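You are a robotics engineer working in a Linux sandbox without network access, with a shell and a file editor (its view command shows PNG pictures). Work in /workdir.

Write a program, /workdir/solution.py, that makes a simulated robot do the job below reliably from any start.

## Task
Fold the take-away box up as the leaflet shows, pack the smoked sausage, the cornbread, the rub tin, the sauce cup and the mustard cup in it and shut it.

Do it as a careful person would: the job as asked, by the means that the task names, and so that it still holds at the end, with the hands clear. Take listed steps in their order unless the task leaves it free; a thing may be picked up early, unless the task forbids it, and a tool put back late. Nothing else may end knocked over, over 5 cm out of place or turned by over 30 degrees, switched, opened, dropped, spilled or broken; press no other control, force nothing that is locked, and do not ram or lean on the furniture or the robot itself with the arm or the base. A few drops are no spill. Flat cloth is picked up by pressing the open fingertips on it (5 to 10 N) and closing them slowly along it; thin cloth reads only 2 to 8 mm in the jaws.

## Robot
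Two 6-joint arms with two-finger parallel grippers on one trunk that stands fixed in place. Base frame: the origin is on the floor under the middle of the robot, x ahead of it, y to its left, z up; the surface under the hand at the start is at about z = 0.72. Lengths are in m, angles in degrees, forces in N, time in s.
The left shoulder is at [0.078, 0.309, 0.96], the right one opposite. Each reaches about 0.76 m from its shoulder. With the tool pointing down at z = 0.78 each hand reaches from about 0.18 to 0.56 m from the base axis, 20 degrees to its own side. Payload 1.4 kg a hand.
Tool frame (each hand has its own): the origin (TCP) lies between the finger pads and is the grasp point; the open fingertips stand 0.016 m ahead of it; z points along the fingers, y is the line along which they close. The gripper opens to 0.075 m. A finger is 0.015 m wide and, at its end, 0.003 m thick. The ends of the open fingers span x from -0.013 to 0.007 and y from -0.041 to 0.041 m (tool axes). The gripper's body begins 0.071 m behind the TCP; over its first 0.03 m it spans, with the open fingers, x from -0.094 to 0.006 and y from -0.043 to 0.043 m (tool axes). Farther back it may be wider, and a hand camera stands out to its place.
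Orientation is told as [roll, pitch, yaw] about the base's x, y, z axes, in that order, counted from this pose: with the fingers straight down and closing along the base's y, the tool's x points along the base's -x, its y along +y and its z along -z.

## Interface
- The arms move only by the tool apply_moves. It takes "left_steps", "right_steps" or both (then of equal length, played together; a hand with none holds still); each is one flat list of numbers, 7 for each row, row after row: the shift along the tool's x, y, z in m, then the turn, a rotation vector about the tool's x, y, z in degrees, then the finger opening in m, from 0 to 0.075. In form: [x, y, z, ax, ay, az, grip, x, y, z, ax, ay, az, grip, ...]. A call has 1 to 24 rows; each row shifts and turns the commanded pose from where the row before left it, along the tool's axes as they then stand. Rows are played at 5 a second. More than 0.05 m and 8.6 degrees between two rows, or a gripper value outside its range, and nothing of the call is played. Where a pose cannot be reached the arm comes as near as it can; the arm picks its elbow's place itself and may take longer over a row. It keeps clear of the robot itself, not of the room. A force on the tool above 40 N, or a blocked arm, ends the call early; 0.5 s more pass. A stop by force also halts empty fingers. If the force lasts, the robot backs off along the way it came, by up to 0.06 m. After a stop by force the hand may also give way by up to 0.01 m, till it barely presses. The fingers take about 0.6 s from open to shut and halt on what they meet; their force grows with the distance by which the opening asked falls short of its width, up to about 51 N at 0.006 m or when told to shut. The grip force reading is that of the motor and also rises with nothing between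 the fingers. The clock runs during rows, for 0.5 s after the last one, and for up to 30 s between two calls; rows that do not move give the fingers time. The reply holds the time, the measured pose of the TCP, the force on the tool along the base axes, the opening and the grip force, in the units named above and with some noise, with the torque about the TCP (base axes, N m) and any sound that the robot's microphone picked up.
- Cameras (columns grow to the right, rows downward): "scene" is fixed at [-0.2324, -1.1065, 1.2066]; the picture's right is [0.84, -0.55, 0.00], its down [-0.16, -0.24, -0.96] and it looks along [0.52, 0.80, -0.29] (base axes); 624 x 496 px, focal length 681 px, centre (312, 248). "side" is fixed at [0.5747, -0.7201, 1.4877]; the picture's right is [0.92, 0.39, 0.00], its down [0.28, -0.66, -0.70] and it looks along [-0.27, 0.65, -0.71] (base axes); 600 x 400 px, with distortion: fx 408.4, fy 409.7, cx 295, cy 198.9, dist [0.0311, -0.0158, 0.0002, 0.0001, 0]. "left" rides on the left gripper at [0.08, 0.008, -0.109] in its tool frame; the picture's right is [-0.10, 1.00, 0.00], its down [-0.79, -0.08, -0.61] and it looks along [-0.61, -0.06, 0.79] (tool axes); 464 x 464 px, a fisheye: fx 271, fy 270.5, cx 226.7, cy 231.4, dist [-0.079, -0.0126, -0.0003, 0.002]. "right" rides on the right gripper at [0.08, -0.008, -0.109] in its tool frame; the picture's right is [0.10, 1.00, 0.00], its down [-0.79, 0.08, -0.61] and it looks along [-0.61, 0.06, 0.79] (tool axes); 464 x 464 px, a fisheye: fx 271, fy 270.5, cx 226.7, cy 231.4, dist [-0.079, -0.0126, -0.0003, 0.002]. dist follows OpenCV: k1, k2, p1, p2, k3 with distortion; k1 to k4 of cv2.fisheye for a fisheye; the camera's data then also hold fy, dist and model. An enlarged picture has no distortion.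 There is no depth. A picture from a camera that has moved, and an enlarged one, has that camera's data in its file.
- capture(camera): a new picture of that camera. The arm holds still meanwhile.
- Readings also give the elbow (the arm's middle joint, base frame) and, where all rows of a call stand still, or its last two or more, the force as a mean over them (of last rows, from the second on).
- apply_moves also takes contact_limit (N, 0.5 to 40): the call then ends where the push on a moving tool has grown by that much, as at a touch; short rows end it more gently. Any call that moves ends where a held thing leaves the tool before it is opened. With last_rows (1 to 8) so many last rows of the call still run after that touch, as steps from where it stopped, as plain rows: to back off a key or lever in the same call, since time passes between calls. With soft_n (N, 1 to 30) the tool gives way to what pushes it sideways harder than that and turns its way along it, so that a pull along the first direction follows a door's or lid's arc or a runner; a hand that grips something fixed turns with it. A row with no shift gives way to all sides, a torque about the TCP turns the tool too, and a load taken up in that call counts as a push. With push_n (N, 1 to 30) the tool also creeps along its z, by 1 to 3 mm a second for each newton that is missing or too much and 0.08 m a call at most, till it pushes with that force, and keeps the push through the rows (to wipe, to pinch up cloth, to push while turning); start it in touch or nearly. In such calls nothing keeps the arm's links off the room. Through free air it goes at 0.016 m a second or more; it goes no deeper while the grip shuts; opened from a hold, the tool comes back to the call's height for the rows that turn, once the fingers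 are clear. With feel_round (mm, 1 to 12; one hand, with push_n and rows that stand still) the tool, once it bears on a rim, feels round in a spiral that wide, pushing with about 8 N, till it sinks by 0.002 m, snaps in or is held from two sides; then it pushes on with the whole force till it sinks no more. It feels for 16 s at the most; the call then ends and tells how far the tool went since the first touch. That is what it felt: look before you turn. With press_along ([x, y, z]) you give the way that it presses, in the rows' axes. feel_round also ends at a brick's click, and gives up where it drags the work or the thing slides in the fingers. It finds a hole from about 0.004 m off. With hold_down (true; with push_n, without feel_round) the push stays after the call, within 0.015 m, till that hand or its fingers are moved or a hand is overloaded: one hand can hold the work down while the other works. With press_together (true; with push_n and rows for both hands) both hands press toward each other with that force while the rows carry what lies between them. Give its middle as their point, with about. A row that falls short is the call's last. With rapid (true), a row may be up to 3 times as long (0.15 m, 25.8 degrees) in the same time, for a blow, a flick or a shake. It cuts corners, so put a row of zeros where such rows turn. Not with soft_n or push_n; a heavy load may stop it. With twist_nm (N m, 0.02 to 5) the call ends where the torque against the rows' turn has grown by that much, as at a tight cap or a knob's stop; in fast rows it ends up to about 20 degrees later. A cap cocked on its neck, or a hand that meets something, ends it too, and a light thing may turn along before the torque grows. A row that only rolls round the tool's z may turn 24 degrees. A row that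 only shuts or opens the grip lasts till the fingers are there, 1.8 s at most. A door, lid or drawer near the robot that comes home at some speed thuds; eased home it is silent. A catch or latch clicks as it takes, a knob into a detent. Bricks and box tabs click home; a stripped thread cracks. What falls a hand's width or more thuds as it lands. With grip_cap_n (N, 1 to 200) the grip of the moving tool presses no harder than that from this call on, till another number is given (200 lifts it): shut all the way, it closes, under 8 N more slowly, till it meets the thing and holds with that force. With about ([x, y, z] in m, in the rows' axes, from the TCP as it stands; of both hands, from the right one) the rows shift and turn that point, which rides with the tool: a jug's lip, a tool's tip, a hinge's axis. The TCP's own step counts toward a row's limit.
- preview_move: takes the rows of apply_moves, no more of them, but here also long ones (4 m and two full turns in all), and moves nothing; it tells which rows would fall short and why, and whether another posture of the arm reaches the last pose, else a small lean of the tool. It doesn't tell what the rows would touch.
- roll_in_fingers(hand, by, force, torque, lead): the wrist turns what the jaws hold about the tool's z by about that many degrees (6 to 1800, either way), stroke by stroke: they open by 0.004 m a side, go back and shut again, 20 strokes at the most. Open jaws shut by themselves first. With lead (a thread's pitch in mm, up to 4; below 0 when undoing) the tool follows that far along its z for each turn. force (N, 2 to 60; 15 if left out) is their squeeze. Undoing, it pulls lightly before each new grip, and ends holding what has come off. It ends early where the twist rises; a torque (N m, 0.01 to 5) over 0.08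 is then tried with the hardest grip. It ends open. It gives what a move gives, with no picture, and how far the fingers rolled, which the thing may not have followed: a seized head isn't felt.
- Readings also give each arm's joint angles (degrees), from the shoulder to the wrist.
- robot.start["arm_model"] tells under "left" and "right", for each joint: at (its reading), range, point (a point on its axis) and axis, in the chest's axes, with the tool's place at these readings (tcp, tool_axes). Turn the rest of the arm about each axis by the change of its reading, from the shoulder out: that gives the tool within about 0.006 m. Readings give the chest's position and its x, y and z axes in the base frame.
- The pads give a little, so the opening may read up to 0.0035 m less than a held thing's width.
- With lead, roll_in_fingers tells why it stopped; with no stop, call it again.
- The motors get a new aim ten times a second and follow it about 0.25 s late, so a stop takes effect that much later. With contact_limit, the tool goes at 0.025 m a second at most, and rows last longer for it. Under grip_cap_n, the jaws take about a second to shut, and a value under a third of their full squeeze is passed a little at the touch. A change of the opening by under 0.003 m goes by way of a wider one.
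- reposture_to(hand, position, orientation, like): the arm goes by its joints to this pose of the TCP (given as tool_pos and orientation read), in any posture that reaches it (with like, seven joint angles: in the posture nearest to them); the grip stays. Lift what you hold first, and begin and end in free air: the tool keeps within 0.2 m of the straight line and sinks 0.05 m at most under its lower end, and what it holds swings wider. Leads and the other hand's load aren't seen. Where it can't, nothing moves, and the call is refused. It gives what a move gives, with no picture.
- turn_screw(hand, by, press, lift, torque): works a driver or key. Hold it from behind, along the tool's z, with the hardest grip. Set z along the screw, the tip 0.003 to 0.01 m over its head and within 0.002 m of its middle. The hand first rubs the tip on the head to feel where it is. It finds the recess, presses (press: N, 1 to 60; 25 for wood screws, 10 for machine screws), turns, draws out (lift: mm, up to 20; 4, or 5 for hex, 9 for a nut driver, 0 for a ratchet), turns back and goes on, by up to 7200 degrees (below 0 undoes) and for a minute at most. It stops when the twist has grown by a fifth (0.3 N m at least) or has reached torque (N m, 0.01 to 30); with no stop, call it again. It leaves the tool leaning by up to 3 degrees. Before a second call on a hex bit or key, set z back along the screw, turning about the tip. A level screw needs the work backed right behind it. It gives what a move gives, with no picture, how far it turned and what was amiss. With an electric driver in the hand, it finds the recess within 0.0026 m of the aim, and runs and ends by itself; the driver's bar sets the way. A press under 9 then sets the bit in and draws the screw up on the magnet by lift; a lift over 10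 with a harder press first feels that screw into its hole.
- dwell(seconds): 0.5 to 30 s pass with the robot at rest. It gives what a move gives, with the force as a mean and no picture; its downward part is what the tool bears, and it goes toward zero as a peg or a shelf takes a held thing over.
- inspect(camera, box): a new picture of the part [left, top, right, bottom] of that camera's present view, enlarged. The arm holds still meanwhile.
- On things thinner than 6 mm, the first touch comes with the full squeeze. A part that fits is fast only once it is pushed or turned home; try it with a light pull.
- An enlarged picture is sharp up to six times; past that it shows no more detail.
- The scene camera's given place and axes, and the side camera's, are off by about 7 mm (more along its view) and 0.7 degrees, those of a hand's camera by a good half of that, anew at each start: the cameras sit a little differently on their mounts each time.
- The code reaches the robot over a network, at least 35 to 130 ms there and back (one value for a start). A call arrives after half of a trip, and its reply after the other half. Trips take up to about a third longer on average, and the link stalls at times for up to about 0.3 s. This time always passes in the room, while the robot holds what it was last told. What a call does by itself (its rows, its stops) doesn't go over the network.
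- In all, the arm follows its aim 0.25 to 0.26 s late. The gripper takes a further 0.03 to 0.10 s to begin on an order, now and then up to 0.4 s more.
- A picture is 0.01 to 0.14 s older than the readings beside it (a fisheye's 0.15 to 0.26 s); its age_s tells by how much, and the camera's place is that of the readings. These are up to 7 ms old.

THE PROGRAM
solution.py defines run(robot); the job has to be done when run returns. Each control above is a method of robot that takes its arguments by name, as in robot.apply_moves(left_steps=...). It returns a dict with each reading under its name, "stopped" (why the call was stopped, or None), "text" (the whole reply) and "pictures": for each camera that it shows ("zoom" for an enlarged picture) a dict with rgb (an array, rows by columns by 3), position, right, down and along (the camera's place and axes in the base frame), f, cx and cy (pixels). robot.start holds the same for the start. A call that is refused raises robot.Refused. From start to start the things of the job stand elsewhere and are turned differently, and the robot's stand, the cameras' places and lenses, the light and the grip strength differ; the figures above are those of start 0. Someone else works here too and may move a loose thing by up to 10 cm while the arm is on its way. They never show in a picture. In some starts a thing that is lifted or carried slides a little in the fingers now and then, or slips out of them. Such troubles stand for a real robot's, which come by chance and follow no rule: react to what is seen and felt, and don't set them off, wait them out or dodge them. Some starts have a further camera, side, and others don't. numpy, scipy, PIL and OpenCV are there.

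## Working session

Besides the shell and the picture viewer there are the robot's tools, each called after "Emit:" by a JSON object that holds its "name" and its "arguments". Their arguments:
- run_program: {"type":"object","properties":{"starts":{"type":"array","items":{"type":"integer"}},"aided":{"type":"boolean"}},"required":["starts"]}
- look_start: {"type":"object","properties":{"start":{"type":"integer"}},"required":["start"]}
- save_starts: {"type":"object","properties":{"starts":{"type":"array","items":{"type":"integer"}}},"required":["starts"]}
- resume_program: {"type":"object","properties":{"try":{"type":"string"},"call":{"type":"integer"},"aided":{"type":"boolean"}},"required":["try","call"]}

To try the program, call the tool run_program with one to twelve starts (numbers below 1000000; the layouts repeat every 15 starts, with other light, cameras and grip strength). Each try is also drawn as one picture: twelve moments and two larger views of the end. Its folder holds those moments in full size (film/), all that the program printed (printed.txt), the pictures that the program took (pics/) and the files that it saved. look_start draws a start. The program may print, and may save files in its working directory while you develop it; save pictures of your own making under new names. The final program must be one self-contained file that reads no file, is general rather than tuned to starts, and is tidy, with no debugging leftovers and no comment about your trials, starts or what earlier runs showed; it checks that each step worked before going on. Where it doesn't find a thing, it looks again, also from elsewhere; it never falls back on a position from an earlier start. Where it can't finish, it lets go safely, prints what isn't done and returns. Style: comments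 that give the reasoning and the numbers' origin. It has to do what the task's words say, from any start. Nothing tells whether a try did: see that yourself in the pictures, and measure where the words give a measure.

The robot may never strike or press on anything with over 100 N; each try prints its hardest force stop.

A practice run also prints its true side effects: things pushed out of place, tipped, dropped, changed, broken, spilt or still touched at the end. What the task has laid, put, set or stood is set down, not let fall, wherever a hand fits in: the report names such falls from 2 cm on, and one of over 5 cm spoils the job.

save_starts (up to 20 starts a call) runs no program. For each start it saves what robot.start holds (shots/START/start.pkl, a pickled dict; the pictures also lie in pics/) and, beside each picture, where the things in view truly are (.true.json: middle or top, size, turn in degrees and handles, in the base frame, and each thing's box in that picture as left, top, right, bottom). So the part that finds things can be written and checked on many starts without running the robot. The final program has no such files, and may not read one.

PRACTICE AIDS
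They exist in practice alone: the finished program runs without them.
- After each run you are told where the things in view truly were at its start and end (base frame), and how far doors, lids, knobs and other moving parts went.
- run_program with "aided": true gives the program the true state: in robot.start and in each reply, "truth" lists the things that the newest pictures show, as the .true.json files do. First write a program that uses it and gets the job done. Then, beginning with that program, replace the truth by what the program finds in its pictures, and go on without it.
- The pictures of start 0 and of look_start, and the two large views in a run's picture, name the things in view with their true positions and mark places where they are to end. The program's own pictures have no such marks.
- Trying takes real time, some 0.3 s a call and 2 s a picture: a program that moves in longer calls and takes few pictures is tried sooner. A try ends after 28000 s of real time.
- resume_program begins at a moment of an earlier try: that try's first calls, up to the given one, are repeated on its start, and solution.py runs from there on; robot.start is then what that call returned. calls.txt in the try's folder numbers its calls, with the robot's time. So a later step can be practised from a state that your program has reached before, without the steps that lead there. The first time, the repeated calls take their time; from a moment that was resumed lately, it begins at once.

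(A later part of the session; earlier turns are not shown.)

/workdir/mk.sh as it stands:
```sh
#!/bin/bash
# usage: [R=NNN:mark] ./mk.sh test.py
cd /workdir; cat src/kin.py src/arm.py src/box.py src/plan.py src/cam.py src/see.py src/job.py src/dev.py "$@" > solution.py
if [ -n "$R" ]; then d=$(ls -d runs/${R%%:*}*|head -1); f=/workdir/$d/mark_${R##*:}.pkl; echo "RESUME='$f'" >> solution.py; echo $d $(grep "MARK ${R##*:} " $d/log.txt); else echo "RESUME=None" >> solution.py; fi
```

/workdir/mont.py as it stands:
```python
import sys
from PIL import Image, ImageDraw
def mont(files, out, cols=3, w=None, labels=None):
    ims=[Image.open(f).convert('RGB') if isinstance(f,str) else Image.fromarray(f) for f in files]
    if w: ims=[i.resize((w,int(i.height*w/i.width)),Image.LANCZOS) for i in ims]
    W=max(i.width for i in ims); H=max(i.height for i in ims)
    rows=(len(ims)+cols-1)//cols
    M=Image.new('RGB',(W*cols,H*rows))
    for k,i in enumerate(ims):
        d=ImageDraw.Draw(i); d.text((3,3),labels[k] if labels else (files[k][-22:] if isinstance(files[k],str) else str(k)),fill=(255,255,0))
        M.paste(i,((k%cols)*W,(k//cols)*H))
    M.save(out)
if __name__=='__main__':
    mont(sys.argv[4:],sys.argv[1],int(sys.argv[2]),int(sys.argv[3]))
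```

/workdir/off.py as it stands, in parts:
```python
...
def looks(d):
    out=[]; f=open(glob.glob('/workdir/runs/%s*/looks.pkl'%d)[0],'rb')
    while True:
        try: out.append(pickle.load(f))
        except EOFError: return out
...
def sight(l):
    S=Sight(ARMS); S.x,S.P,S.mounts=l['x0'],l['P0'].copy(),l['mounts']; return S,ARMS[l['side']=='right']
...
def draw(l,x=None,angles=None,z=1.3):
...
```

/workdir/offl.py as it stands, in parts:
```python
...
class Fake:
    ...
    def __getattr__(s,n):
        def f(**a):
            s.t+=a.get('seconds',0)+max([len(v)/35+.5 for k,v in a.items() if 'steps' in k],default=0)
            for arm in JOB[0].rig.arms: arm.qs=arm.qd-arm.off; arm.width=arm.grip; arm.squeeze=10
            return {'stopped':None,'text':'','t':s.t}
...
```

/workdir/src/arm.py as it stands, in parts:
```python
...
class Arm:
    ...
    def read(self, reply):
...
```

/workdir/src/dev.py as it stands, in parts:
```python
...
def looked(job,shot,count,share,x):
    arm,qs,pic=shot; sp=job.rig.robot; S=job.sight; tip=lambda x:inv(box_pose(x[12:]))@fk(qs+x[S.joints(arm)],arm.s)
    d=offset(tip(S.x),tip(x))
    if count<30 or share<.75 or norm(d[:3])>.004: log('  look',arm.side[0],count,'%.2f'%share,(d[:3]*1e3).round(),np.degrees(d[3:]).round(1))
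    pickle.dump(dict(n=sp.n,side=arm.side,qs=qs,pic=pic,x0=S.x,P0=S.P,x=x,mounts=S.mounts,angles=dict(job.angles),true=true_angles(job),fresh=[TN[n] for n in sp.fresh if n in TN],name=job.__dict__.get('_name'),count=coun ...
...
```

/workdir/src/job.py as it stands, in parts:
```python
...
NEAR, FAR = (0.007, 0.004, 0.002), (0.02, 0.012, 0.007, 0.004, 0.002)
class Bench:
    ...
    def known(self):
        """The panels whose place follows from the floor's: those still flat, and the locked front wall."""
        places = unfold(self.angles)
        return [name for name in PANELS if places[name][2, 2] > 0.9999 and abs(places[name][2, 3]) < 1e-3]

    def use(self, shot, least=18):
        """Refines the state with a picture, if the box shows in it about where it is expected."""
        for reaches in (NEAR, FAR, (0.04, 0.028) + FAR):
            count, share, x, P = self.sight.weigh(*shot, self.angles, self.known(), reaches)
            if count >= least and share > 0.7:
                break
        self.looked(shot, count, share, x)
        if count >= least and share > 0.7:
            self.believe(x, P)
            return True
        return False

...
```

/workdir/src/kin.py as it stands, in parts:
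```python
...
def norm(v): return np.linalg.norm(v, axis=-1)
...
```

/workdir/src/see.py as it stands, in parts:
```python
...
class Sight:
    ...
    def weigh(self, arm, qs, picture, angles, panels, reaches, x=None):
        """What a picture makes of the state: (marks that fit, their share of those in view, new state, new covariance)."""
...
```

```bash
cd /workdir && cat > tmp/l1.py <<'E'
import sys; sys.path.insert(0,'/workdir')
from off import *
L=looks('040_start20')
ims=[]
for l in L:
    if l['share']<.8 and l['count']>20 and l['n']<130 and l['n']>20:
        print(l['n'],l['side'],l['count'],round(l['share'],2),{k:v for k,v in l['angles'].items() if v}); ims.append(draw(l,z=1.1))
ims=ims[:6]
Image.fromarray(np.vstack([np.hstack(ims[:3]),np.hstack(ims[3:6])])).save('tmp/a.png')
E
python3 tmp/l1.py
```

```text
42 left 43 0.66 {'side+': 21.5}
52 left 72 0.78 {'side+': 73.0}
60 left 58 0.78 {'side+': 73.0}
85 left 72 0.76 {'side+': 94.7, 'front ear+': -41.9, 'back ear+': -41.9}
94 left 44 0.65 {'side+': 93.9, 'front ear+': -41.9, 'back ear+': -41.9, 'side-': 6.3}
97 left 41 0.67 {'side+': 93.9, 'front ear+': -41.9, 'back ear+': -41.9, 'side-': 6.3}
107 left 44 0.65 {'side+': 93.8, 'front ear+': -41.9, 'back ear+': -41.9, 'side-': 18.0}
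111 left 50 0.68 {'side+': 93.8, 'front ear+': -41.9, 'back ear+': -41.9, 'side-': 18.0}
124 left 55 0.76 {'side+': 93.8, 'front ear+': -41.7, 'back ear+': -41.9, 'side-': 82.7}
128 left 46 0.75 {'side+': 93.8, 'front ear+': -41.7, 'back ear+': -41.9, 'side-': 82.7}
```

View /workdir/tmp/a.png

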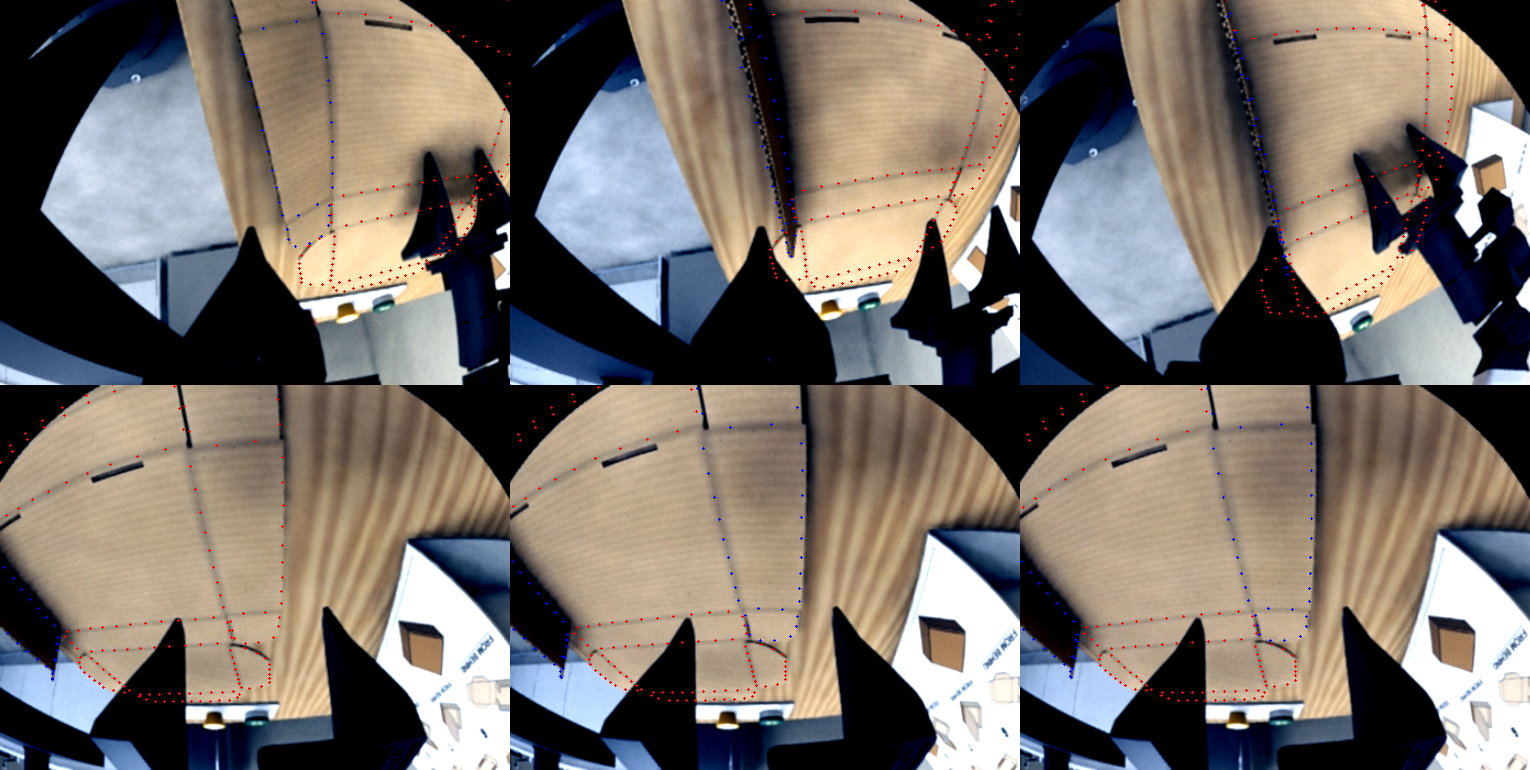

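```bash
cd /workdir && python3 - <<'E'
def sub(f,a,b,n=1):
    s=open(f).read(); assert a in s,(f,a); open(f,'w').write(s.replace(a,b,n))
sub('src/job.py',"""        for reaches in (NEAR, FAR, (0.04, 0.028) + FAR):
            count, share, x, P = self.sight.weigh(*shot, self.angles, self.known(), reaches)
            if count >= least and share > 0.7:
                break
        self.looked(shot, count, share, x)
        if count >= least and share > 0.7:
""","""        fits = []
        for reaches in (NEAR, FAR, (0.04, 0.028) + FAR):
            fits.append(self.sight.weigh(*shot, self.angles, self.known(), reaches))
            if fits[-1][0] >= least and fits[-1][1] > 0.8:
                break
        count, share, x, P = max(fits, key=lambda fit: fit[0] * (1.1 if fit is fits[0] else 1))
        self.looked(shot, count, share, x)
        if count >= least and share > 0.6:
""")
sub('offl.py',"arm.squeeze=10","arm.squeeze=10; arm.force=-arm.push")
sub('src/dev.py',"if count<30 or share<.75 or norm(d[:3])>.004","if count<20 or share<.62 or norm(d[:3])>.006")
E
./mk.sh t14.py; python3 offl.py runs/037_start20/survey.pkl | tail -40
```

```text
PLAN pinch side+ 0.26 [('l', 0.16)]
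PLAN fold side+ 1.71 [('r', 1.07), ('l', 0.2)]
   fingers [-0.28 -0.52 -0.81] [ 0.02  0.84 -0.54]
PLAN drag 0.11 [('r', 0.0)]
PLAN pinch side- 0.44 [('r', 0.33)]
PLAN fold side- 2.89 [('r', 2.23), ('l', 0.12)]
   fingers [ 0.17  0.37 -0.91] [-0.96  0.27 -0.06]
PLAN front ear+ 0.25 [('l', 0.1), ('r', 0.0)]
PLAN front ear- 0.29 [('l', 0.09), ('r', 0.0)]
PLAN back ear+ 0.27 [('r', 0.0), ('l', 0.01)]
PLAN back ear- 0.30 [('r', 0.09), ('l', 0.01)]
PLAN pinch inner 1.62 [('l', 1.55)]
PLAN front 5.20 [('l', 0.09), ('r', 0.69)]
PLAN drag 0.05 [('r', 0.0)]
PLAN pinch flap 0.11 [('r', 0.0)]
PLAN fold flap 1.06 [('r', 0.16), ('l', 0.62)]
   fingers [-0.37 -0.17 -0.91] [ 0.03 -0.99  0.17]
PLAN pinch wing+ 0.13 [('r', 0.04)]
PLAN fold wing+ 15.96 [('l', 15.31), ('r', 0.23)]
   fingers [ 0.    0.59 -0.81] [-0.   -0.81 -0.59]
PLAN pinch wing- 0.16 [('r', 0.0)]
PLAN fold wing- 3.53 [('r', 1.99), ('l', 0.7)]
   fingers [ 0.17  0.37 -0.91] [-0.99  0.03 -0.17]
cpu 22.4 sim 366
```

Emit:
{"name": "run_program", "arguments": {"starts": [20,22,23,16], "aided": true}}

```text
start 20: the program ran to its end; ended at 118 s after 74 calls; force stops 1, the hardest at 47 N; side effects: none; picture: runs/041_start20/film.png
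truly, at the start (base frame, m): take-away box middle [0.45, -0.016, 0.721], turned -175.0 degrees; smoked sausage middle [0.361, 0.318, 0.739], turned 168.0 degrees; take-away box inside top [0.45, -0.018, 0.723], turned -175.0 degrees; cornbread middle [0.479, 0.293, 0.741], turned 78.0 degrees; rub tin middle [0.501, -0.447, 0.739], turned -97.0 degrees; sauce cup middle [0.332, -0.426, 0.742], turned -97.0 degrees; mustard cup middle [0.416, -0.437, 0.742], turned -97.0 degrees; take-away box right lid wing middle [0.352, -0.255, 0.721], turned to 0.0 degrees (shut 90.0, open 0.0); take-away box right back ear middle [0.332, -0.142, 0.721], turned to 0.0 degrees (shut 90.0, open 0.0); take-away box right front ear middle [0.313, 0.087, 0.721], turned to -0.0 degrees (shut 90.0, open 0.0); take-away box lid middle [0.469, -0.242, 0.721], turned to 0.0 degrees (shut 90.0, open 0.0); take-away box back wall middle [0.46, -0.132, 0.721], turned to -0.0 degrees (shut 90.0, open 0.0); take-away box right side middle [0.322, -0.027, 0.721], turned to 0.0 degrees (shut 90.0, open 0.0); take-away box lid flap middle [0.478, -0.347, 0.721], turned to 0.0 degrees (shut 90.0, open 0.0); take-away box front wall middle [0.44, 0.099, 0.721], turned to -0.0 degrees (shut 90.0, open 0.0); take-away box wall top middle [0.438, 0.129, 0.721], turned to -0.0 degrees (shut 90.0, open 0.0)
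truly, at the end (base frame, m): take-away box middle [0.449, -0.016, 0.721], turned -175.0 degrees; smoked sausage middle [0.361, 0.318, 0.739], turned 168.0 degrees; take-away box inside top [0.449, -0.017, 0.723], turned -175.0 degrees; cornbread middle [0.479, 0.293, 0.741], turned 78.0 degrees; rub tin middle [0.501, -0.447, 0.739], turned -97.0 degrees; sauce cup middle [0.332, -0.426, 0.742], turned -97.0 degrees; mustard cup middle [0.416, -0.437, 0.742], turned -97.0 degrees; take-away box right side middle [0.322, -0.027, 0.73], turned to 19.4 degrees (shut 90.0, open 0.0); take-away box right back ear middle [0.333, -0.142, 0.73], turned to 0.0 degrees (shut 90.0, open 0.0); take-away box front wall middle [0.438, 0.1, 0.722], turned to 0.2 degrees (shut 90.0, open 0.0); take-away box wall top middle [0.435, 0.129, 0.722], turned to -0.0 degrees (shut 90.0, open 0.0); take-away box inner wall middle [0.432, 0.159, 0.722], turned to -0.0 degrees (shut 90.0, open 0.0); take-away box right front ear middle [0.312, 0.087, 0.73], turned to 0.0 degrees (shut 90.0, open 0.0); take-away box left side middle [0.576, -0.004, 0.722], turned to 0.0 degrees (shut 90.0, open 0.0); take-away box left front ear middle [0.565, 0.111, 0.722], turned to 0.0 degrees (shut 90.0, open 0.0); take-away box back wall middle [0.459, -0.131, 0.722], turned to 0.1 degrees (shut 90.0, open 0.0)
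truly, parts that move: take-away box right lid wing turns from 90 (shut) to 0 (open) degrees: 0 at the start, 0 to 0.1 on the way, 0.1 at the end; take-away box right back ear turns from 90 (shut) to 0 (open) degrees: 0 at the start, 0 to 0.1 on the way, 0 at the end; take-away box right front ear turns from 90 (shut) to 0 (open) degrees: -0 at the start, -0 to -0 on the way, 0 at the end; take-away box lid turns from 90 (shut) to 0 (open) degrees: 0 at the start, 0 to 0 on the way, 0 at the end; take-away box back wall turns from 90 (shut) to 0 (open) degrees: -0 at the start, -0 to 0.1 on the way, 0.1 at the end; take-away box right side turns from 90 (shut) to 0 (open) degrees: 0 at the start, 0 to 41.5 on the way, 19.4 at the end; take-away box lid flap turns from 90 (shut) to 0 (open) degrees: 0 at the start, 0 to 0 on the way, 0 at the end; take-away box front wall turns from 90 (shut) to 0 (open) degrees: -0 at the start, -0 to 0.2 on the way, 0.2 at the end

start 22: the program ran to its end; ended at 473 s after 294 calls; force stops 1, the hardest at 40 N; side effects: sampler is still touched; sampler inner is still touched; picture: runs/041_start22/film.png
truly, at the start (base frame, m): take-away box middle [0.418, -0.008, 0.721], turned -179.0 degrees; smoked sausage middle [0.302, 0.27, 0.739], turned -102.0 degrees; take-away box inside top [0.418, -0.009, 0.723], turned -179.0 degrees; cornbread middle [0.327, 0.388, 0.741], turned 168.0 degrees; rub tin middle [0.532, -0.447, 0.739], turned -91.0 degrees; sauce cup middle [0.362, -0.442, 0.742], turned -91.0 degrees; mustard cup middle [0.447, -0.445, 0.742], turned -91.0 degrees; take-away box right front ear middle [0.287, 0.104, 0.721], turned to -0.0 degrees (shut 90.0, open 0.0); take-away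 box right side middle [0.289, -0.011, 0.721], turned to 0.0 degrees (shut 90.0, open 0.0); take-away box front wall middle [0.415, 0.108, 0.721], turned to -0.0 degrees (shut 90.0, open 0.0); take-away box wall top middle [0.414, 0.138, 0.721], turned to -0.0 degrees (shut 90.0, open 0.0); take-away box inner wall middle [0.414, 0.167, 0.721], turned to -0.0 degrees (shut 90.0, open 0.0); sauce board middle [0.447, -0.445, 0.724], turned -91.0 degrees; take-away box right back ear middle [0.292, -0.126, 0.721], turned to 0.0 degrees (shut 90.0, open 0.0); take-away box left front ear middle [0.543, 0.11, 0.721], turned to -0.0 degrees (shut 90.0, open 0.0); take-away box back wall middle [0.42, -0.123, 0.721], turned to -0.0 degrees (shut 90.0, open 0.0)
truly, at the end (base frame, m): take-away box middle [0.368, -0.001, 0.721], turned 177.0 degrees; smoked sausage middle [0.282, 0.284, 0.739], turned -109.0 degrees; take-away box inside top [0.368, -0.003, 0.723], turned 177.0 degrees; cornbread middle [0.322, 0.397, 0.741], turned 160.0 degrees; rub tin middle [0.532, -0.447, 0.739], turned -91.0 degrees; sauce cup middle [0.362, -0.442, 0.742], turned -91.0 degrees; mustard cup middle [0.447, -0.445, 0.742], turned -91.0 degrees; take-away box inner wall middle [0.371, 0.058, 0.785], turned to 44.2 degrees (shut 90.0, open 0.0); take-away box wall top middle [0.372, 0.085, 0.777], turned to 34.3 degrees (shut 90.0, open 0.0); take-away box front wall middle [0.372, 0.087, 0.748], turned to 90.7 degrees (shut 90.0, open 0.0); take-away box back wall middle [0.362, -0.117, 0.722], turned to 0.1 degrees (shut 90.0, open 0.0); take-away box right back ear middle [0.288, -0.087, 0.751], turned to 82.9 degrees (shut 90.0, open 0.0); take-away box left front ear middle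 [0.448, 0.078, 0.752], turned to 94.1 degrees (shut 90.0, open 0.0); take-away box right front ear middle [0.297, 0.087, 0.751], turned to 92.5 degrees (shut 90.0, open 0.0); take-away box left back ear middle [0.44, -0.097, 0.752], turned to 77.8 degrees (shut 90.0, open 0.0); take-away box right side middle [0.264, 0.004, 0.748], turned to 84.3 degrees (shut 90.0, open 0.0)
truly, parts that move: take-away box right front ear turns from 90 (shut) to 0 (open) degrees: -0 at the start, -29.6 to 143.9 on the way, 92.5 at the end; take-away box right side turns from 90 (shut) to 0 (open) degrees: 0 at the start, 0 to 147.4 on the way, 84.3 at the end; take-away box front wall turns from 90 (shut) to 0 (open) degrees: -0 at the start, -0.3 to 90.7 on the way, 90.7 at the end; take-away box wall top turns from 90 (shut) to 0 (open) degrees: -0 at the start, -0.3 to 34.3 on the way, 34.3 at the end; take-away box inner wall turns from 90 (shut) to 0 (open) degrees: -0 at the start, -0.2 to 44.2 on the way, 44.2 at the end; take-away box right back ear turns from 90 (shut) to 0 (open) degrees: 0 at the start, -29.5 to 144 on the way, 82.9 at the end; take-away box left front ear turns from 90 (shut) to 0 (open) degrees: -0 at the start, -21.5 to 140.4 on the way, 94.1 at the end; take-away box back wall turns from 90 (shut) to 0 (open) degrees: -0 at the start, -1.1 to 0.1 on the way, 0.1 at the end

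start 23: the program ran to its end; ended at 338 s after 202 calls; force stops 0; side effects: none; picture: runs/041_start23/film.png
truly, at the start (base frame, m): take-away box middle [0.479, 0.031, 0.721], turned -174.0 degrees; smoked sausage middle [0.518, 0.46, 0.739], turned 69.0 degrees; take-away box inside top [0.48, 0.029, 0.723], turned -174.0 degrees; cornbread middle [0.476, 0.348, 0.741], turned -21.0 degrees; rub tin middle [0.554, -0.443, 0.739], turned -91.0 degrees; sauce cup middle [0.384, -0.441, 0.742], turned -91.0 degrees; mustard cup middle [0.469, -0.442, 0.742], turned -91.0 degrees; take-away box right front ear middle [0.34, 0.131, 0.721], turned to -0.0 degrees (shut 90.0, open 0.0); take-away box right side middle [0.352, 0.017, 0.721], turned to 0.0 degrees (shut 90.0, open 0.0); sauce board middle [0.469, -0.442, 0.724], turned -91.0 degrees; take-away box front wall middle [0.467, 0.146, 0.721], turned to -0.0 degrees (shut 90.0, open 0.0); take-away box wall top middle [0.464, 0.175, 0.721], turned to -0.0 degrees (shut 90.0, open 0.0); take-away box inner wall middle [0.461, 0.205, 0.721], turned to -0.0 degrees (shut 90.0, open 0.0); take-away box right back ear middle [0.364, -0.097, 0.721], turned to 0.0 degrees (shut 90.0, open 0.0); take-away box back wall middle [0.492, -0.085, 0.721], turned to -0.0 degrees (shut 90.0, open 0.0); take-away box left front ear middle [0.595, 0.158, 0.721], turned to -0.0 degrees (shut 90.0, open 0.0)
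truly, at the end (base frame, m): take-away box middle [0.374, 0.038, 0.721], turned 179.0 degrees; smoked sausage middle [0.518, 0.46, 0.739], turned 69.0 degrees; take-away box inside top [0.374, 0.036, 0.723], turned 179.0 degrees; cornbread middle [0.476, 0.348, 0.741], turned -21.0 degrees; rub tin middle [0.554, -0.443, 0.739], turned -91.0 degrees; sauce cup middle [0.384, -0.441, 0.742], turned -91.0 degrees; mustard cup middle [0.469, -0.442, 0.742], turned -91.0 degrees; take-away box left side middle [0.478, 0.036, 0.748], turned to 84.1 degrees (shut 90.0, open 0.0); take-away box left front ear middle [0.482, 0.151, 0.748], turned to -5.0 degrees (shut 90.0, open 0.0); take-away box back wall middle [0.372, -0.078, 0.722], turned to 0.1 degrees (shut 90.0, open 0.0); take-away box right side middle [0.27, 0.039, 0.748], turned to 84.5 degrees (shut 90.0, open 0.0); take-away box right back ear middle [0.263, -0.075, 0.747], turned to -10.9 degrees (shut 90.0, open 0.0); take-away box left back ear middle [0.479, -0.079, 0.748], turned to -5.0 degrees (shut 90.0, open 0.0); take-away box front wall middle [0.376, 0.153, 0.722], turned to 0.1 degrees (shut 90.0, open 0.0); take-away box wall top middle [0.376, 0.183, 0.722], turned to 0.0 degrees (shut 90.0, open 0.0); take-away box right front ear middle [0.266, 0.154, 0.747], turned to -10.9 degrees (shut 90.0, open 0.0)
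truly, parts that move: take-away box right front ear turns from 90 (shut) to 0 (open) degrees: -0 at the start, -27.9 to -0 on the way, -10.9 at the end; take-away box right side turns from 90 (shut) to 0 (open) degrees: 0 at the start, 0 to 146.6 on the way, 84.5 at the end; take-away box front wall turns from 90 (shut) to 0 (open) degrees: -0 at the start, -0 to 0.2 on the way, 0.1 at the end; take-away box wall top turns from 90 (shut) to 0 (open) degrees: -0 at the start, -0 to -0 on the way, 0 at the end; take-away box inner wall turns from 90 (shut) to 0 (open) degrees: -0 at the start, -0 to -0 on the way, 0 at the end; take-away box right back ear turns from 90 (shut) to 0 (open) degrees: 0 at the start, -27.9 to 0 on the way, -10.9 at the end; take-away box back wall turns from 90 (shut) to 0 (open) degrees: -0 at the start, -0 to 0.2 on the way, 0.1 at the end; take-away box left front ear turns from 90 (shut) to 0 (open) degrees: -0 at the start, -17.9 to 0.2 on the way, -5 at the end

start 16: the program ran to its end; ended at 145 s after 85 calls; force stops 2, the hardest at 40 N; side effects: none; picture: runs/041_start16/film.png
truly, at the start (base frame, m): take-away box middle [0.479, -0.01, 0.721], turned -180.0 degrees; smoked sausage middle [0.478, 0.383, 0.739], turned -154.0 degrees; take-away box inside top [0.479, -0.012, 0.723], turned -180.0 degrees; cornbread middle [0.586, 0.436, 0.741], turned 116.0 degrees; rub tin middle [0.491, -0.441, 0.739], turned -93.0 degrees; sauce cup middle [0.321, -0.432, 0.742], turned -93.0 degrees; mustard cup middle [0.406, -0.436, 0.742], turned -93.0 degrees; take-away box right back ear middle [0.352, -0.126, 0.721], turned to 0.0 degrees (shut 90.0, open 0.0); take-away box right lid wing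 middle [0.362, -0.241, 0.721], turned to 0.0 degrees (shut 90.0, open 0.0); take-away box back wall middle [0.48, -0.126, 0.721], turned to -0.0 degrees (shut 90.0, open 0.0); take-away box lid middle [0.48, -0.237, 0.721], turned to 0.0 degrees (shut 90.0, open 0.0); take-away box right side middle [0.351, -0.011, 0.721], turned to 0.0 degrees (shut 90.0, open 0.0); take-away box lid flap middle [0.481, -0.343, 0.721], turned to 0.0 degrees (shut 90.0, open 0.0); serving board middle [0.519, 0.403, 0.725], turned 116.0 degrees; take-away box left lid wing middle [0.598, -0.24, 0.721], turned to 0.0 degrees (shut 90.0, open 0.0); take-away box left back ear middle [0.608, -0.125, 0.721], turned to 0.0 degrees (shut 90.0, open 0.0)
truly, at the end (base frame, m): take-away box middle [0.499, -0.013, 0.722], turned 178.0 degrees; smoked sausage middle [0.478, 0.383, 0.739], turned -154.0 degrees; take-away box inside top [0.499, -0.014, 0.723], turned 178.0 degrees; cornbread middle [0.586, 0.436, 0.741], turned 116.0 degrees; rub tin middle [0.491, -0.441, 0.739], turned -93.0 degrees; sauce cup middle [0.321, -0.432, 0.742], turned -93.0 degrees; mustard cup middle [0.406, -0.436, 0.742], turned -93.0 degrees; take-away box right side middle [0.382, -0.009, 0.743], turned to 53.9 degrees (shut 90.0, open 0.0); take-away box right front ear middle [0.385, 0.106, 0.743], turned to -0.1 degrees (shut 90.0, open 0.0); take-away box back wall middle [0.496, -0.128, 0.722], turned to -0.0 degrees (shut 90.0, open 0.0); take-away box right back ear middle [0.379, -0.124, 0.743], turned to -0.1 degrees (shut 90.0, open 0.0); take-away box left side middle [0.627, -0.016, 0.722], turned to 0.3 degrees (shut 90.0, open 0.0); take-away box left back ear middle [0.624, -0.131, 0.722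], turned to 0.2 degrees (shut 90.0, open 0.0); take-away box front wall middle [0.502, 0.103, 0.722], turned to -0.1 degrees (shut 90.0, open 0.0); take-away box wall top middle [0.503, 0.133, 0.721], turned to 0.1 degrees (shut 90.0, open 0.0); take-away box lid middle [0.493, -0.239, 0.722], turned to 0.0 degrees (shut 90.0, open 0.0)
truly, parts that move: take-away box right back ear turns from 90 (shut) to 0 (open) degrees: 0 at the start, -0.1 to 0 on the way, -0.1 at the end; take-away box right lid wing turns from 90 (shut) to 0 (open) degrees: 0 at the start, 0 to 0 on the way, 0 at the end; take-away box back wall turns from 90 (shut) to 0 (open) degrees: -0 at the start, -0 to 0.1 on the way, -0 at the end; take-away box lid turns from 90 (shut) to 0 (open) degrees: 0 at the start, -0.1 to 0 on the way, 0 at the end; take-away box right side turns from 90 (shut) to 0 (open) degrees: 0 at the start, 0 to 107.4 on the way, 53.9 at the end; take-away box lid flap turns from 90 (shut) to 0 (open) degrees: 0 at the start, 0 to 0 on the way, 0 at the end; take-away box left lid wing turns from 90 (shut) to 0 (open) degrees: 0 at the start, 0 to 0 on the way, 0 at the end; take-away box left back ear turns from 90 (shut) to 0 (open) degrees: 0 at the start, 0 to 0.3 on the way, 0.2 at the end
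```

```bash
cd /workdir; for s in 20 16; do echo == $s; cut -c1-200 runs/041_start$s/log.txt | grep -v '^  File\|^    ' | tail -n 30; done
```

```text
== 20
18 t33 shut l 164,-2,0/108,-2,2 e 12,-2,1 F 2,1,26 w56 g10 |  
19 t36 rolled l 147,-0,33/108,-1,5 e 8,-0,2 F 2,-0,17 w49 g15 | side+=38 | dB -2,0 0
24 t44 measure side+ | side+=14 
PLAN fold side+ 1.78 [('r', 1.14), ('l', 0.2)]
  look r 41 0.93 [ 5.  9. -2.] [ 0.3 -0.3  0.8]
31 t62 measure side+ |  
   fingers [-0.28 -0.51 -0.81] [ 0.03  0.84 -0.54]
STOP stopped in row 2 (right hand): the force on the tool passed its limit at 47 N (the readings are from after the stop); the commanded pose is now the measured one [('right', array([-0.2,  5.6, -2.7
TROUBLE a move fell short: stopped in row 2 (right hand): the force on the tool passed its limit at 47 N (the readings are from after the stop); the commanded pose is now the measured one
39 t71 measure floor |  
40 t71 measure floor |  
PLAN fold side+ 1.29 [('r', 0.89), ('l', 0.22)]
47 t83 measure side+ |  
   fingers [-0.28 -0.52 -0.81] [ 0.02  0.84 -0.54]
50 t87 ready r 173,42,6 e 7,7,-1 F 14,12,32 w0 g2 l 15,-4,0/-3,-76,0 e 3,3,-3 F -3,2,20 w74 g0 |  
51 t89 aim 85 lag [ 7. 34.] extra [1. 8.] slid 1 r 145,36,33 e 34,1,-10 F 13,1,3 w0 g0 | side+=36 
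TROUBLE the side+ does not follow the finger
56 t94 measure floor | side+=18 
57 t94 measure floor |  
PLAN fold side+ 1.26 [('r', 0.84), ('l', 0.22)]
64 t106 measure side+ |  
   fingers [-0.28 -0.52 -0.81] [ 0.02  0.84 -0.54]
67 t110 ready r 170,42,7 e 5,7,-1 F 13,13,32 w0 g1 l 14,-4,0/-4,-76,-0 e 2,3,-3 F -0,-0,19 w74 g0 |  
68 t113 aim 85 lag [ 6. 30.] extra [1.  7.4] slid 2 r 142,36,34 e 31,1,-9 F 12,2,4 w0 g0 | side+=42 | dB -2,0 0
TROUBLE the side+ does not follow the finger
73 t118 measure floor | side+=19 
74 t118 measure floor |  
Traceback (most recent call last):
<run_path>.Trouble: no fold side+

== 16
37 t66 measure floor | side+=14 
38 t66 measure floor |  
PLAN fold side+ 1.58 [('l', 0.17), ('r', 0.9)]
45 t84 measure side+ |  
   fingers [-0.4   0.06 -0.91] [-0.05 -1.   -0.04]
47 t88 ready l 164,-1,5 e 0,-1,0 F 0,-2,1 w0 g42 r 7,51,2/-65,33,2 e 3,-3,-1 F -2,3,20 w75 g0 |  
48 t90 aim 85 lag [-0. 14.] extra [-0.   3.5] slid 4 l 128,0,42 e 17,0,-1 F 10,-1,5 w0 g42 | side+=59 
TROUBLE a move fell short: left hand out of reach, approached as far as the arm can: row 1 (row 1: the arm would meet the other arm; short by 0.019 m and 2.0 degrees)
  look r 60 0.91 [10.  1. -1.] [ 0.4 -0.2  2.6]
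54 t96 measure floor | side+=42 | dB -15,-1 -2
55 t96 measure floor |  
PLAN fold side+ 1.30 [('l', 0.23), ('r', 0.88)]
STOP stopped in row 8 (right hand): the force on the tool passed its limit at 40 N (the readings are from after the stop); the commanded pose is now the measured one [('right', array([ 0.4,  7.9,  3.6
TROUBLE a move fell short: stopped in row 8 (right hand): the force on the tool passed its limit at 40 N (the readings are from after the stop); the commanded pose is now the measured one
65 t116 measure floor |  
66 t116 measure floor |  
PLAN fold side+ 1.23 [('l', 0.25), ('r', 0.85)]
73 t130 measure side+ |  
   fingers [-0.35  0.2  -0.91] [-0.5  -0.87  0.  ]
76 t135 ready l 155,0,23 e -0,0,-1 F 1,0,-1 w0 g42 r 6,57,-0/-66,37,-1 e 3,1,-4 F -1,-0,21 w75 g0 |  
77 t136 aim 85 lag [-4. -6.] extra [-0.6 -1.5] slid 3 l 111,0,47 e -2,0,4 F 5,-1,0 w0 g42 | side+=83 
78 t138 aim 108 lag [-2. -4.] extra [-0.9 -2.5] slid 2 l 93,-1,45 e -2,-1,1 F 5,-2,3 w0 g42 | side+=107 
79 t139 aim 126 lag [29.  6.] extra [ 3.5 -1. ] slid 2 l 106,-13,19 e 24,-13,-20 F 7,-2,2 w0 g43 | side+=91 
TROUBLE the side+ does not follow the finger
  look r 78 0.93 [10. -4. -1.] [ 0.  -0.1  0.7]
84 t144 measure floor | side+=54 | dB -12,4 -1
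85 t144 measure floor |  
Traceback (most recent call last):
<run_path>.Trouble: no fold side+
```

```bash
cd /workdir && cut -c1-190 runs/041_start22/log.txt | grep -v '^  File\|^    ' | tail -n +3 | grep -v 'measure.*|  *$' | head -130
```

```text
PLAN pinch side+ 0.25 [('l', 0.16)]
17 t26 closed l 156,-5,2/97,-6,5 e 3,-5,4 F 1,0,18 w59 g4 |  | dB 4,-0 0
18 t33 shut l 159,-6,1/103,-6,3 e 7,-6,2 F 1,-2,26 w56 g8 |  
STOP stopped in row 12 (left hand): the force on the tool passed its limit at 40 N (the readings are from after the stop); the commanded pose is now the measured one [('left', array([-1.1, 1
TROUBLE a move fell short: stopped in row 12 (left hand): the force on the tool passed its limit at 40 N (the readings are from after the stop); the commanded pose is now the measured one
24 t41 measure floor | side+=11 
PLAN fold side+ 2.38 [('r', 1.82), ('l', 0.26)]
  look r 19 0.79 [ 0. 12. -2.] [ 0.5 -0.3  0.6]
   fingers [-0.02 -0.59 -0.81] [ 0.02  0.81 -0.59]
35 t60 ready r 174,38,6 e 5,3,-1 F 6,5,13 w0 g44 l -24,-8,1/-41,-81,1 e 1,-3,-2 F 1,-0,20 w75 g0 |  
36 t62 aim 85 lag [-8. 11.] extra [-1.2  2.7] slid 2 r 125,29,50 e 13,-6,7 F 11,2,6 w0 g44 | side+=61 
37 t63 aim 108 lag [-17. -23.] extra [-3.  -2.9] slid 3 r 70,31,53 e -24,-4,9 F 6,1,2 w0 g44 | side+=123 
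38 t64 aim 126 lag [  8. -10.] extra [-1.8 -5.5] slid 1 r 79,52,27 e -3,17,-12 F 1,-1,1 w0 g44 | side+=59 
39 t65 aim 138 lag [23. -3.] extra [ 1.7 -6. ] slid 1 r 91,54,17 e 16,19,-18 F 2,1,1 w0 g44 |  
TROUBLE the side+ does not follow the finger
PLAN fold side+ 1.17 [('r', 0.82), ('l', 0.25)]
   fingers [-0.17 -0.37 -0.91] [-0.01  0.93 -0.37]
55 t87 ready r 143,36,33 e 1,1,-2 F 1,-1,-2 w0 g44 l -12,-11,1/-49,-76,1 e 3,0,-3 F 0,-1,19 w75 g0 |  
56 t89 aim 85 lag [-2. -8.] extra [-0.3 -2.1] slid 1 r 103,33,46 e -8,-2,3 F 4,2,0 w0 g44 | side+=91 
57 t90 aim 108 lag [-2. -4.] extra [-0.7 -3. ] slid 0 r 90,33,44 e -4,-2,1 F 5,0,2 w0 g44 | side+=109 
58 t91 aim 126 lag [10.  3.] extra [ 0.8 -2.2] slid 1 r 90,36,33 e 9,1,-6 F 5,-0,2 w0 g44 | side+=117 
59 t92 aim 138 lag [15.  2.] extra [ 3.  -1.8] slid 1 r 87,37,25 e 13,2,-9 F 6,0,4 w0 g44 | side+=130 
60 t93 aim 148 lag [16.  3.] extra [ 4. -1.] slid 1 r 84,37,23 e 15,2,-6 F 9,2,10 w0 g44 | side+=136 backE+=-3 frontE+=-3 
61 t94 aim 148 lag [15.  3.] extra [ 4.  -0.2] slid 1 r 83,37,23 e 14,2,-5 F 9,1,8 w0 g43 | side+=138 backE+=-6 frontE+=-6 
62 t96 aim 148 lag [15.  3.] extra [4.  0.4] slid 1 r 83,38,22 e 14,3,-6 F 10,1,9 w0 g44 | backE+=-7 frontE+=-7 
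63 t97 aim 148 lag [13.  2.] extra [4.  0.9] slid 3 r 82,37,23 e 14,2,-5 F 9,2,8 w0 g44 |  
64 t98 aim 148 lag [13.  1.] extra [4.  1.2] slid 2 r 82,38,22 e 13,3,-6 F 10,1,9 w0 g44 | side+=139 backE+=-8 frontE+=-9 
68 t104 measure side+ | side+=81 backE+=-0 frontE+=-0 
PLAN fold side+ 0.76 [('r', 0.43), ('l', 0.26)]
   fingers [-0.43 -0.4  -0.81] [ 0.18  0.84 -0.51]
79 t120 ready r 126,0,40 e 1,0,-2 F -0,-2,-1 w0 g44 l -5,-19,1/-59,-71,1 e 3,0,-2 F 1,-2,21 w75 g0 |  
80 t122 aim 108 lag [-7. -5.] extra [-1.1 -1.3] slid 1 r 86,-4,48 e -7,-4,5 F 3,1,1 w0 g44 | side+=114 
81 t123 aim 126 lag [-3. -2.] extra [-1.6 -1.8] slid 1 r 76,-2,40 e -4,-2,2 F 3,-1,3 w0 g44 | side+=130 
82 t124 aim 138 lag [1. 2.] extra [-1.4 -1.4] slid 1 r 75,-2,34 e 2,-2,1 F 3,2,9 w0 g44 | side+=137 backE+=-3 frontE+=-3 
83 t125 aim 148 lag [3. 4.] extra [-1.  -0.4] slid 1 r 73,-2,30 e 5,-2,2 F 6,3,14 w0 g44 | side+=142 backE+=-14 frontE+=-14 
84 t126 aim 148 lag [2. 3.] extra [-0.7  0.2] slid 1 r 71,-2,29 e 3,-2,1 F 5,1,12 w0 g44 | side+=145 backE+=-23 frontE+=-23 
85 t128 aim 148 lag [2. 1.] extra [-0.4  0.5] slid 2 r 71,-1,27 e 3,-1,-0 F 6,2,13 w0 g44 | side+=146 backE+=-27 frontE+=-27 
86 t129 aim 148 lag [2. 0.] extra [-0.   0.6] slid 2 r 71,-1,27 e 2,-1,-1 F 6,3,13 w0 g44 |  
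87 t130 aim 148 lag [2. 1.] extra [0.3 0.8] slid 1 r 70,-2,27 e 2,-2,-0 F 6,3,12 w0 g44 | side+=147 backE+=-30 frontE+=-30 
91 t136 measure side+ | side+=87 backE+=-12 frontE+=-12 
MARK s1 92
PLAN drag 0.09 [('l', 0.0)]
100 t148 slid l 140,-8,31 e 1,-0,-1 F -2,2,-1 w2 g57 |  | dB 38,-5 -2 z2 t1
MARK s2 103
PLAN pinch side- 0.47 [('r', 0.33)]
  look r 52 0.95 [-6. -1. -0.] [-0.2 -0.   0.2]
111 t166 closed r -153,29,2/-95,29,5 e 0,-1,3 F 2,1,11 w59 g3 |  
112 t172 shut r -152,30,0/-95,30,3 e 0,-0,2 F -2,-2,20 w58 g11 |  
113 t175 rolled r -133,27,27/-97,28,2 e 4,-3,-3 F -1,-2,16 w44 g0 | side-=7 
PLAN pinch side- 0.31 [('r', 0.31)]
124 t189 closed r -153,28,2/-94,29,4 e 0,-1,3 F -1,1,10 w59 g3 |  
125 t196 shut r -152,29,0/-95,29,3 e 0,-1,2 F 1,0,20 w57 g9 |  
126 t199 rolled r -139,29,30/-99,29,2 e -0,-1,-1 F -3,-2,14 w49 g13 | side-=46 | dB 2,1 0
131 t207 measure side- | side-=22 
PLAN fold side- 2.56 [('r', 1.88), ('l', 0.27)]
  look r 11 0.85 [-1. -1.  0.] [-0.   0.1 -0.3]
   fingers [ 0.16  0.38 -0.91] [-0.99  0.01 -0.17]
141 t226 ready r -167,36,7 e 3,1,-5 F -0,-1,-1 w0 g43 l 72,-63,5/8,-24,5 e 6,1,2 F 1,-3,23 w75 g0 |  
142 t228 aim 85 lag [ 10. -13.] extra [ 1.4 -3.2] slid 2 r -104,39,36 e 12,4,-8 F -7,-0,-0 w0 g43 | side-=99 
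143 t229 aim 108 lag [ 9. -2.] extra [ 2.7 -3.6] slid 2 r -99,40,35 e -3,5,-9 F -7,0,-1 w0 g42 | side-=106 
144 t230 aim 126 lag [-0. -7.] extra [ 2.7 -5.4] slid 2 r -79,36,36 e 5,1,-4 F -4,-1,2 w0 g43 | side-=133 
145 t231 aim 138 lag [2. 1.] extra [ 3.  -5.2] slid 2 r -79,35,35 e -4,-0,-0 F -5,-0,1 w0 g43 | side-=134 
146 t232 aim 148 lag [4. 8.] extra [ 3.7 -3.2] slid 2 r -79,32,34 e -10,-3,4 F -5,-1,3 w0 g43 | backE-=-2 frontE-=-2 
147 t234 aim 148 lag [4. 5.] extra [ 4. -2.] slid 2 r -78,31,32 e -8,-4,2 F -6,-0,4 w0 g43 | side-=138 backE-=-6 frontE-=-6 
148 t235 aim 148 lag [4. 3.] extra [ 4.  -1.2] slid 2 r -76,31,30 e -6,-4,1 F -6,-0,6 w0 g43 | side-=140 backE-=-10 frontE-=-10 
149 t236 aim 148 lag [3. 2.] extra [ 4.  -0.7] slid 2 r -75,31,30 e -5,-4,0 F -6,-0,7 w0 g43 | side-=141 backE-=-12 frontE-=-12 
150 t238 aim 148 lag [2. 1.] extra [ 4.  -0.5] slid 3 r -74,31,29 e -4,-4,-0 F -7,-1,7 w0 g43 | side-=142 backE-=-16 frontE-=-16 
154 t243 measure side- | side-=82 backE-=-2 frontE-=-2 
PLAN fold side- 1.41 [('r', 1.09), ('l', 0.27)]
   fingers [-0.01  0.41 -0.91] [-1.   -0.03  0.  ]
165 t256 ready r -126,34,42 e 1,-1,-1 F 3,1,1 w0 g42 l 70,-65,5/5,-28,4 e 5,-0,1 F 1,-3,24 w75 g0 |  
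166 t258 aim 108 lag [  3. -19.] extra [ 0.5 -4.8] slid 2 r -80,35,35 e 16,0,-9 F -5,-1,0 w0 g43 | side-=133 
167 t258 aim 126 lag [1. 3.] extra [ 0.6 -4. ] slid 2 r -88,33,41 e -5,-2,1 F -4,-1,-1 w0 g43 | side-=122 
168 t260 aim 138 lag [5. 0.] extra [ 1.4 -4. ] slid 2 r -81,36,32 e -6,1,-3 F -5,-1,2 w0 g43 | side-=136 
169 t260 aim 148 lag [10.  6.] extra [ 2.8 -2.4] slid 2 r -82,34,29 e -13,-1,0 F -5,-1,2 w0 g43 | backE-=-4 frontE-=-4 
170 t262 aim 148 lag [7. 6.] extra [ 3.9 -0.8] slid 1 r -80,32,30 e -11,-3,1 F -7,0,4 w0 g43 | side-=139 backE-=-8 frontE-=-8 
171 t263 aim 148 lag [4. 2.] extra [ 4.  -0.2] slid 2 r -76,32,29 e -7,-3,-0 F -7,-1,6 w0 g42 | side-=142 backE-=-15 frontE-=-15 
172 t265 aim 148 lag [4. 3.] extra [4.  0.4] slid 2 r -76,32,29 e -7,-3,0 F -7,-1,6 w0 g43 | backE-=-16 frontE-=-16 
173 t266 aim 148 lag [3. 1.] extra [4.  0.6] slid 2 r -74,32,28 e -5,-3,-1 F -8,-1,5 w0 g43 | side-=143 backE-=-19 frontE-=-19 
177 t272 measure side- | side-=84 backE-=-5 frontE-=-5 
PLAN fold side- 1.36 [('r', 1.09), ('l', 0.27)]
   fingers [-0.01  0.41 -0.91] [-1.   -0.03  0.  ]
188 t284 ready r -125,35,41 e 0,0,-2 F 5,1,0 w0 g43 l 70,-61,6/5,-22,5 e 4,4,2 F -0,-1,21 w75 g0 |  
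189 t286 aim 108 lag [  3. -17.] extra [ 0.4 -4.2] slid 1 r -81,34,36 e 15,-1,-8 F -6,-1,1 w0 g43 | side-=132 
190 t287 aim 126 lag [4. 1.] extra [ 1.  -3.9] slid 1 r -85,34,38 e -2,-1,-2 F -5,-1,-0 w0 g43 | side-=127 
191 t288 aim 138 lag [6. 2.] extra [ 1.9 -3.4] slid 1 r -80,34,32 e -5,-1,-3 F -6,-1,2 w0 g43 | side-=137 backE-=-6 frontE-=-6 
192 t289 aim 148 lag [8. 8.] extra [ 3.1 -1.5] slid 0 r -80,33,31 e -11,-2,2 F -5,-1,4 w0 g43 | side-=139 backE-=-9 frontE-=-9 
193 t290 aim 148 lag [6. 5.] extra [ 3.9 -0.2] slid 0 r -77,30,30 e -7,-5,1 F -6,0,4 w0 g43 | side-=142 backE-=-15 frontE-=-16 
194 t292 aim 148 lag [3. 3.] extra [4.  0.6] slid 1 r -73,31,30 e -4,-4,1 F -8,-0,6 w0 g42 | side-=143 backE-=-19 frontE-=-19 
195 t293 aim 148 lag [3. 2.] extra [4.  1.1] slid 1 r -73,31,30 e -3,-4,1 F -8,1,6 w0 g42 | backE-=-20 frontE-=-20 
196 t294 aim 148 lag [2. 2.] extra [4.  1.6] slid 1 r -72,31,29 e -3,-4,0 F -6,0,6 w0 g43 | side-=144 backE-=-22 frontE-=-22 
200 t300 measure side- | side-=85 backE-=-8 frontE-=-8 
MARK s3 201
PLAN front ear+ 1.05 [('l', 0.47), ('r', 0.03)]
  look l 17 0.85 [-1. -1.  1.] [ 0.1  0.2 -0.6]
212 t319 ready l 90,-121,35/129,-123,33 e 1,-1,-1 F 0,-1,-0 w40 g0 r 29,197,4/-25,145,3 e 2,1,0 F -1,1,17 w75 g0 |  
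213 t324 twisted l 83,-58,40 e 1,-1,3 F 1,1,1 w2 g57 | frontE+=143 | dB 2,0 0
218 t335 measure front ear+ | frontE+=83 back=-1 
MARK s4 218
PLAN front ear- 0.24 [('l', 0.01), ('r', 0.0)]
225 t345 measure front ear- | back=-0 
228 t349 ready l -86,-119,34/-125,-124,31 e 0,-0,-2 F -1,0,-1 w40 g0 r 31,194,4/-23,142,3 e 4,-2,1 F 0,1,19 w75 g0 |  
229 t354 twisted l -80,-55,31 e 2,1,-5 F -5,3,-1 w2 g56 | frontE-=140 
234 t365 measure front ear- | frontE-=81 
MARK s5 234
PLAN back ear+ 0.75 [('r', 0.38), ('l', 0.17)]
244 t378 ready r 129,123,32/89,121,35 e 1,0,-1 F 1,1,1 w40 g0 l -11,-130,3/11,-202,2 e -2,2,-0 F -1,-3,12 w75 g0 |  
245 t383 twisted r 86,53,40 e 4,-4,4 F 2,1,1 w2 g57 | backE+=144 | dB 3,0 -1
  look r 67 0.88 [-6. -3. -1.] [0.2 0.2 1. ]
250 t394 measure back ear+ | backE+=83 
MARK s6 250
PLAN back ear- 0.31 [('r', 0.0), ('l', 0.0)]
260 t408 ready r -122,125,29/-83,120,32 e 3,1,-4 F 4,0,-0 w39 g0 l 14,-83,3/-6,-155,3 e 2,1,0 F -2,2,15 w75 g0 |  
261 t413 twisted r -76,58,30 e 6,1,-7 F -2,-2,-2 w2 g57 | backE-=134 side-=84 
266 t424 measure back ear- | backE-=78 | dB 2,0 -1
MARK s7 266
PLAN pinch inner 1.72 [('l', 1.67)]
274 t437 closed l 4,-146,3/4,-203,0 e 4,-5,2 F -0,-0,17 w57 g7 |  | dB -1,-4 0
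275 t444 shut l 7,-147,1/7,-202,-1 e 7,-5,0 F -0,-1,26 w56 g13 |  
276 t447 rolled l 3,-148,4/3,-191,35 e 3,-5,3 F 3,-1,20 w52 g14 | inner=26 top=15 
  look l 18 0.82 [-1.  3. -1.] [ 0.3 -0.2 -0.3]
281 t455 measure inner | inner=10 top=2 
PLAN front 5.93 [('l', 0.35), ('r', 0.81)]
  look l 10 0.77 [-5.  2. -2.] [ 0.  -0.3 -0.7]
290 t467 ready l 1,-211,4 e 1,0,-0 F -0,1,1 w0 g39 r 32,64,2/-21,11,2 e 5,-3,-1 F -0,3,21 w75 g0 |  
291 t469 [25. 14. 20.] [0.  4.4 1. ] l -4,-171,61 e -4,2,2 F 1,-4,-1 w0 g38 | inner=27 top=16 front=18 
292 t470 [55. 25. 28.] [-0.   3.8 -0.8] l -5,-111,90/-5,-140,90 e -5,3,1 F 2,-4,3 w29 g0 | inner=40 top=30 front=45 
293 t472 [80. 33. 33.] [-0.   3.4 -2.2] l -6,-55,88/-5,-111,87 e -5,10,3 F 1,-1,2 w56 g0 | inner=37 top=27 front=83 frontE-=88 frontE+=88 side+=84 
n front
<run_path>.Trouble: a move fell short: left hand out of reach, approached as far as the arm can: row 3 (row 3: the arm would meet the other arm; short by 0.007 m and 1.0 degrees)
```

```bash
cd /workdir && grep -h STOP runs/041_start*/log.txt | cut -c150-400; ls runs/041_start20/film; sed -n 28,36p runs/041_start20/calls.txt | cut -c1-200; cat > tmp/l1.py <<'E'
import sys; sys.path.insert(0,'/workdir')
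from off import *
ims=[]
for l in looks('041_start20'):
    if l['n'] in (31,47,64):
        print(l['n'],l['side'],l['count'],np.degrees(l['qs']).round(1),np.degrees(l['x'][6:12]).round(1)); ims.append(draw(l,z=1.1))
Image.fromarray(np.hstack(ims)).save('tmp/a.png')
E
python3 tmp/l1.py; python3 mont.py tmp/b.png 3 520 $(ls runs/041_start20/film/* | sed -n '6,11p')
```

```text
the measured one [('left', array([-0.7,  8.9, -2.1, -1.9,  3.7, -3.3]), np.float64(0.06767018611543223))]
the measured one [('right', array([ 0.4,  7.9,  3.6, -0.1,  2. ,  0.6]), np.float64(0.09902846120606791))]
the measured one [('right', array([-0.2,  5.6, -2.7, -8.5, -0.4, -2. ]), np.float64(0.032778498515639784))]
the measured one [('left', array([-1.1, 10. , -4.4, -2.5,  1.3, -5. ]), np.float64(0.06297683181743163))]
,  4.6,  4. , 10.4, -2.9,  1.3]), np.float64(0.11132904584284985))]
00_0s.png
01_11s.png
02_18s.png
03_33s.png
04_53s.png
05_58s.png
06_69s.png
07_77s.png
08_89s.png
09_100s.png
10_106s.png
11_118s.png
28 58.1 s capture
29 60.2 s apply_moves
30 61.6 s dwell
31 61.6 s capture
32 63.7 s apply_moves
33 64.6 s apply_moves
34 65.5 s apply_moves
35 67.7 s apply_moves
36 68.5 s reposture_to
31 right 41 [ 44.6   1.8 150.6  -7.6  77.2 -41.2] [ 0.8  0.3 -0.8  2.4  0.1  0.3]
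47 right 41 [ 43.9   3.4 149.8  -8.   76.7 -41.9] [ 0.7  0.2 -0.6  2.6  0.3  0.2]
64 right 38 [ 44.4   3.5 148.9  -7.9  76.8 -41.5] [ 0.6  0.1 -0.5  2.6  0.3  0.2]
```

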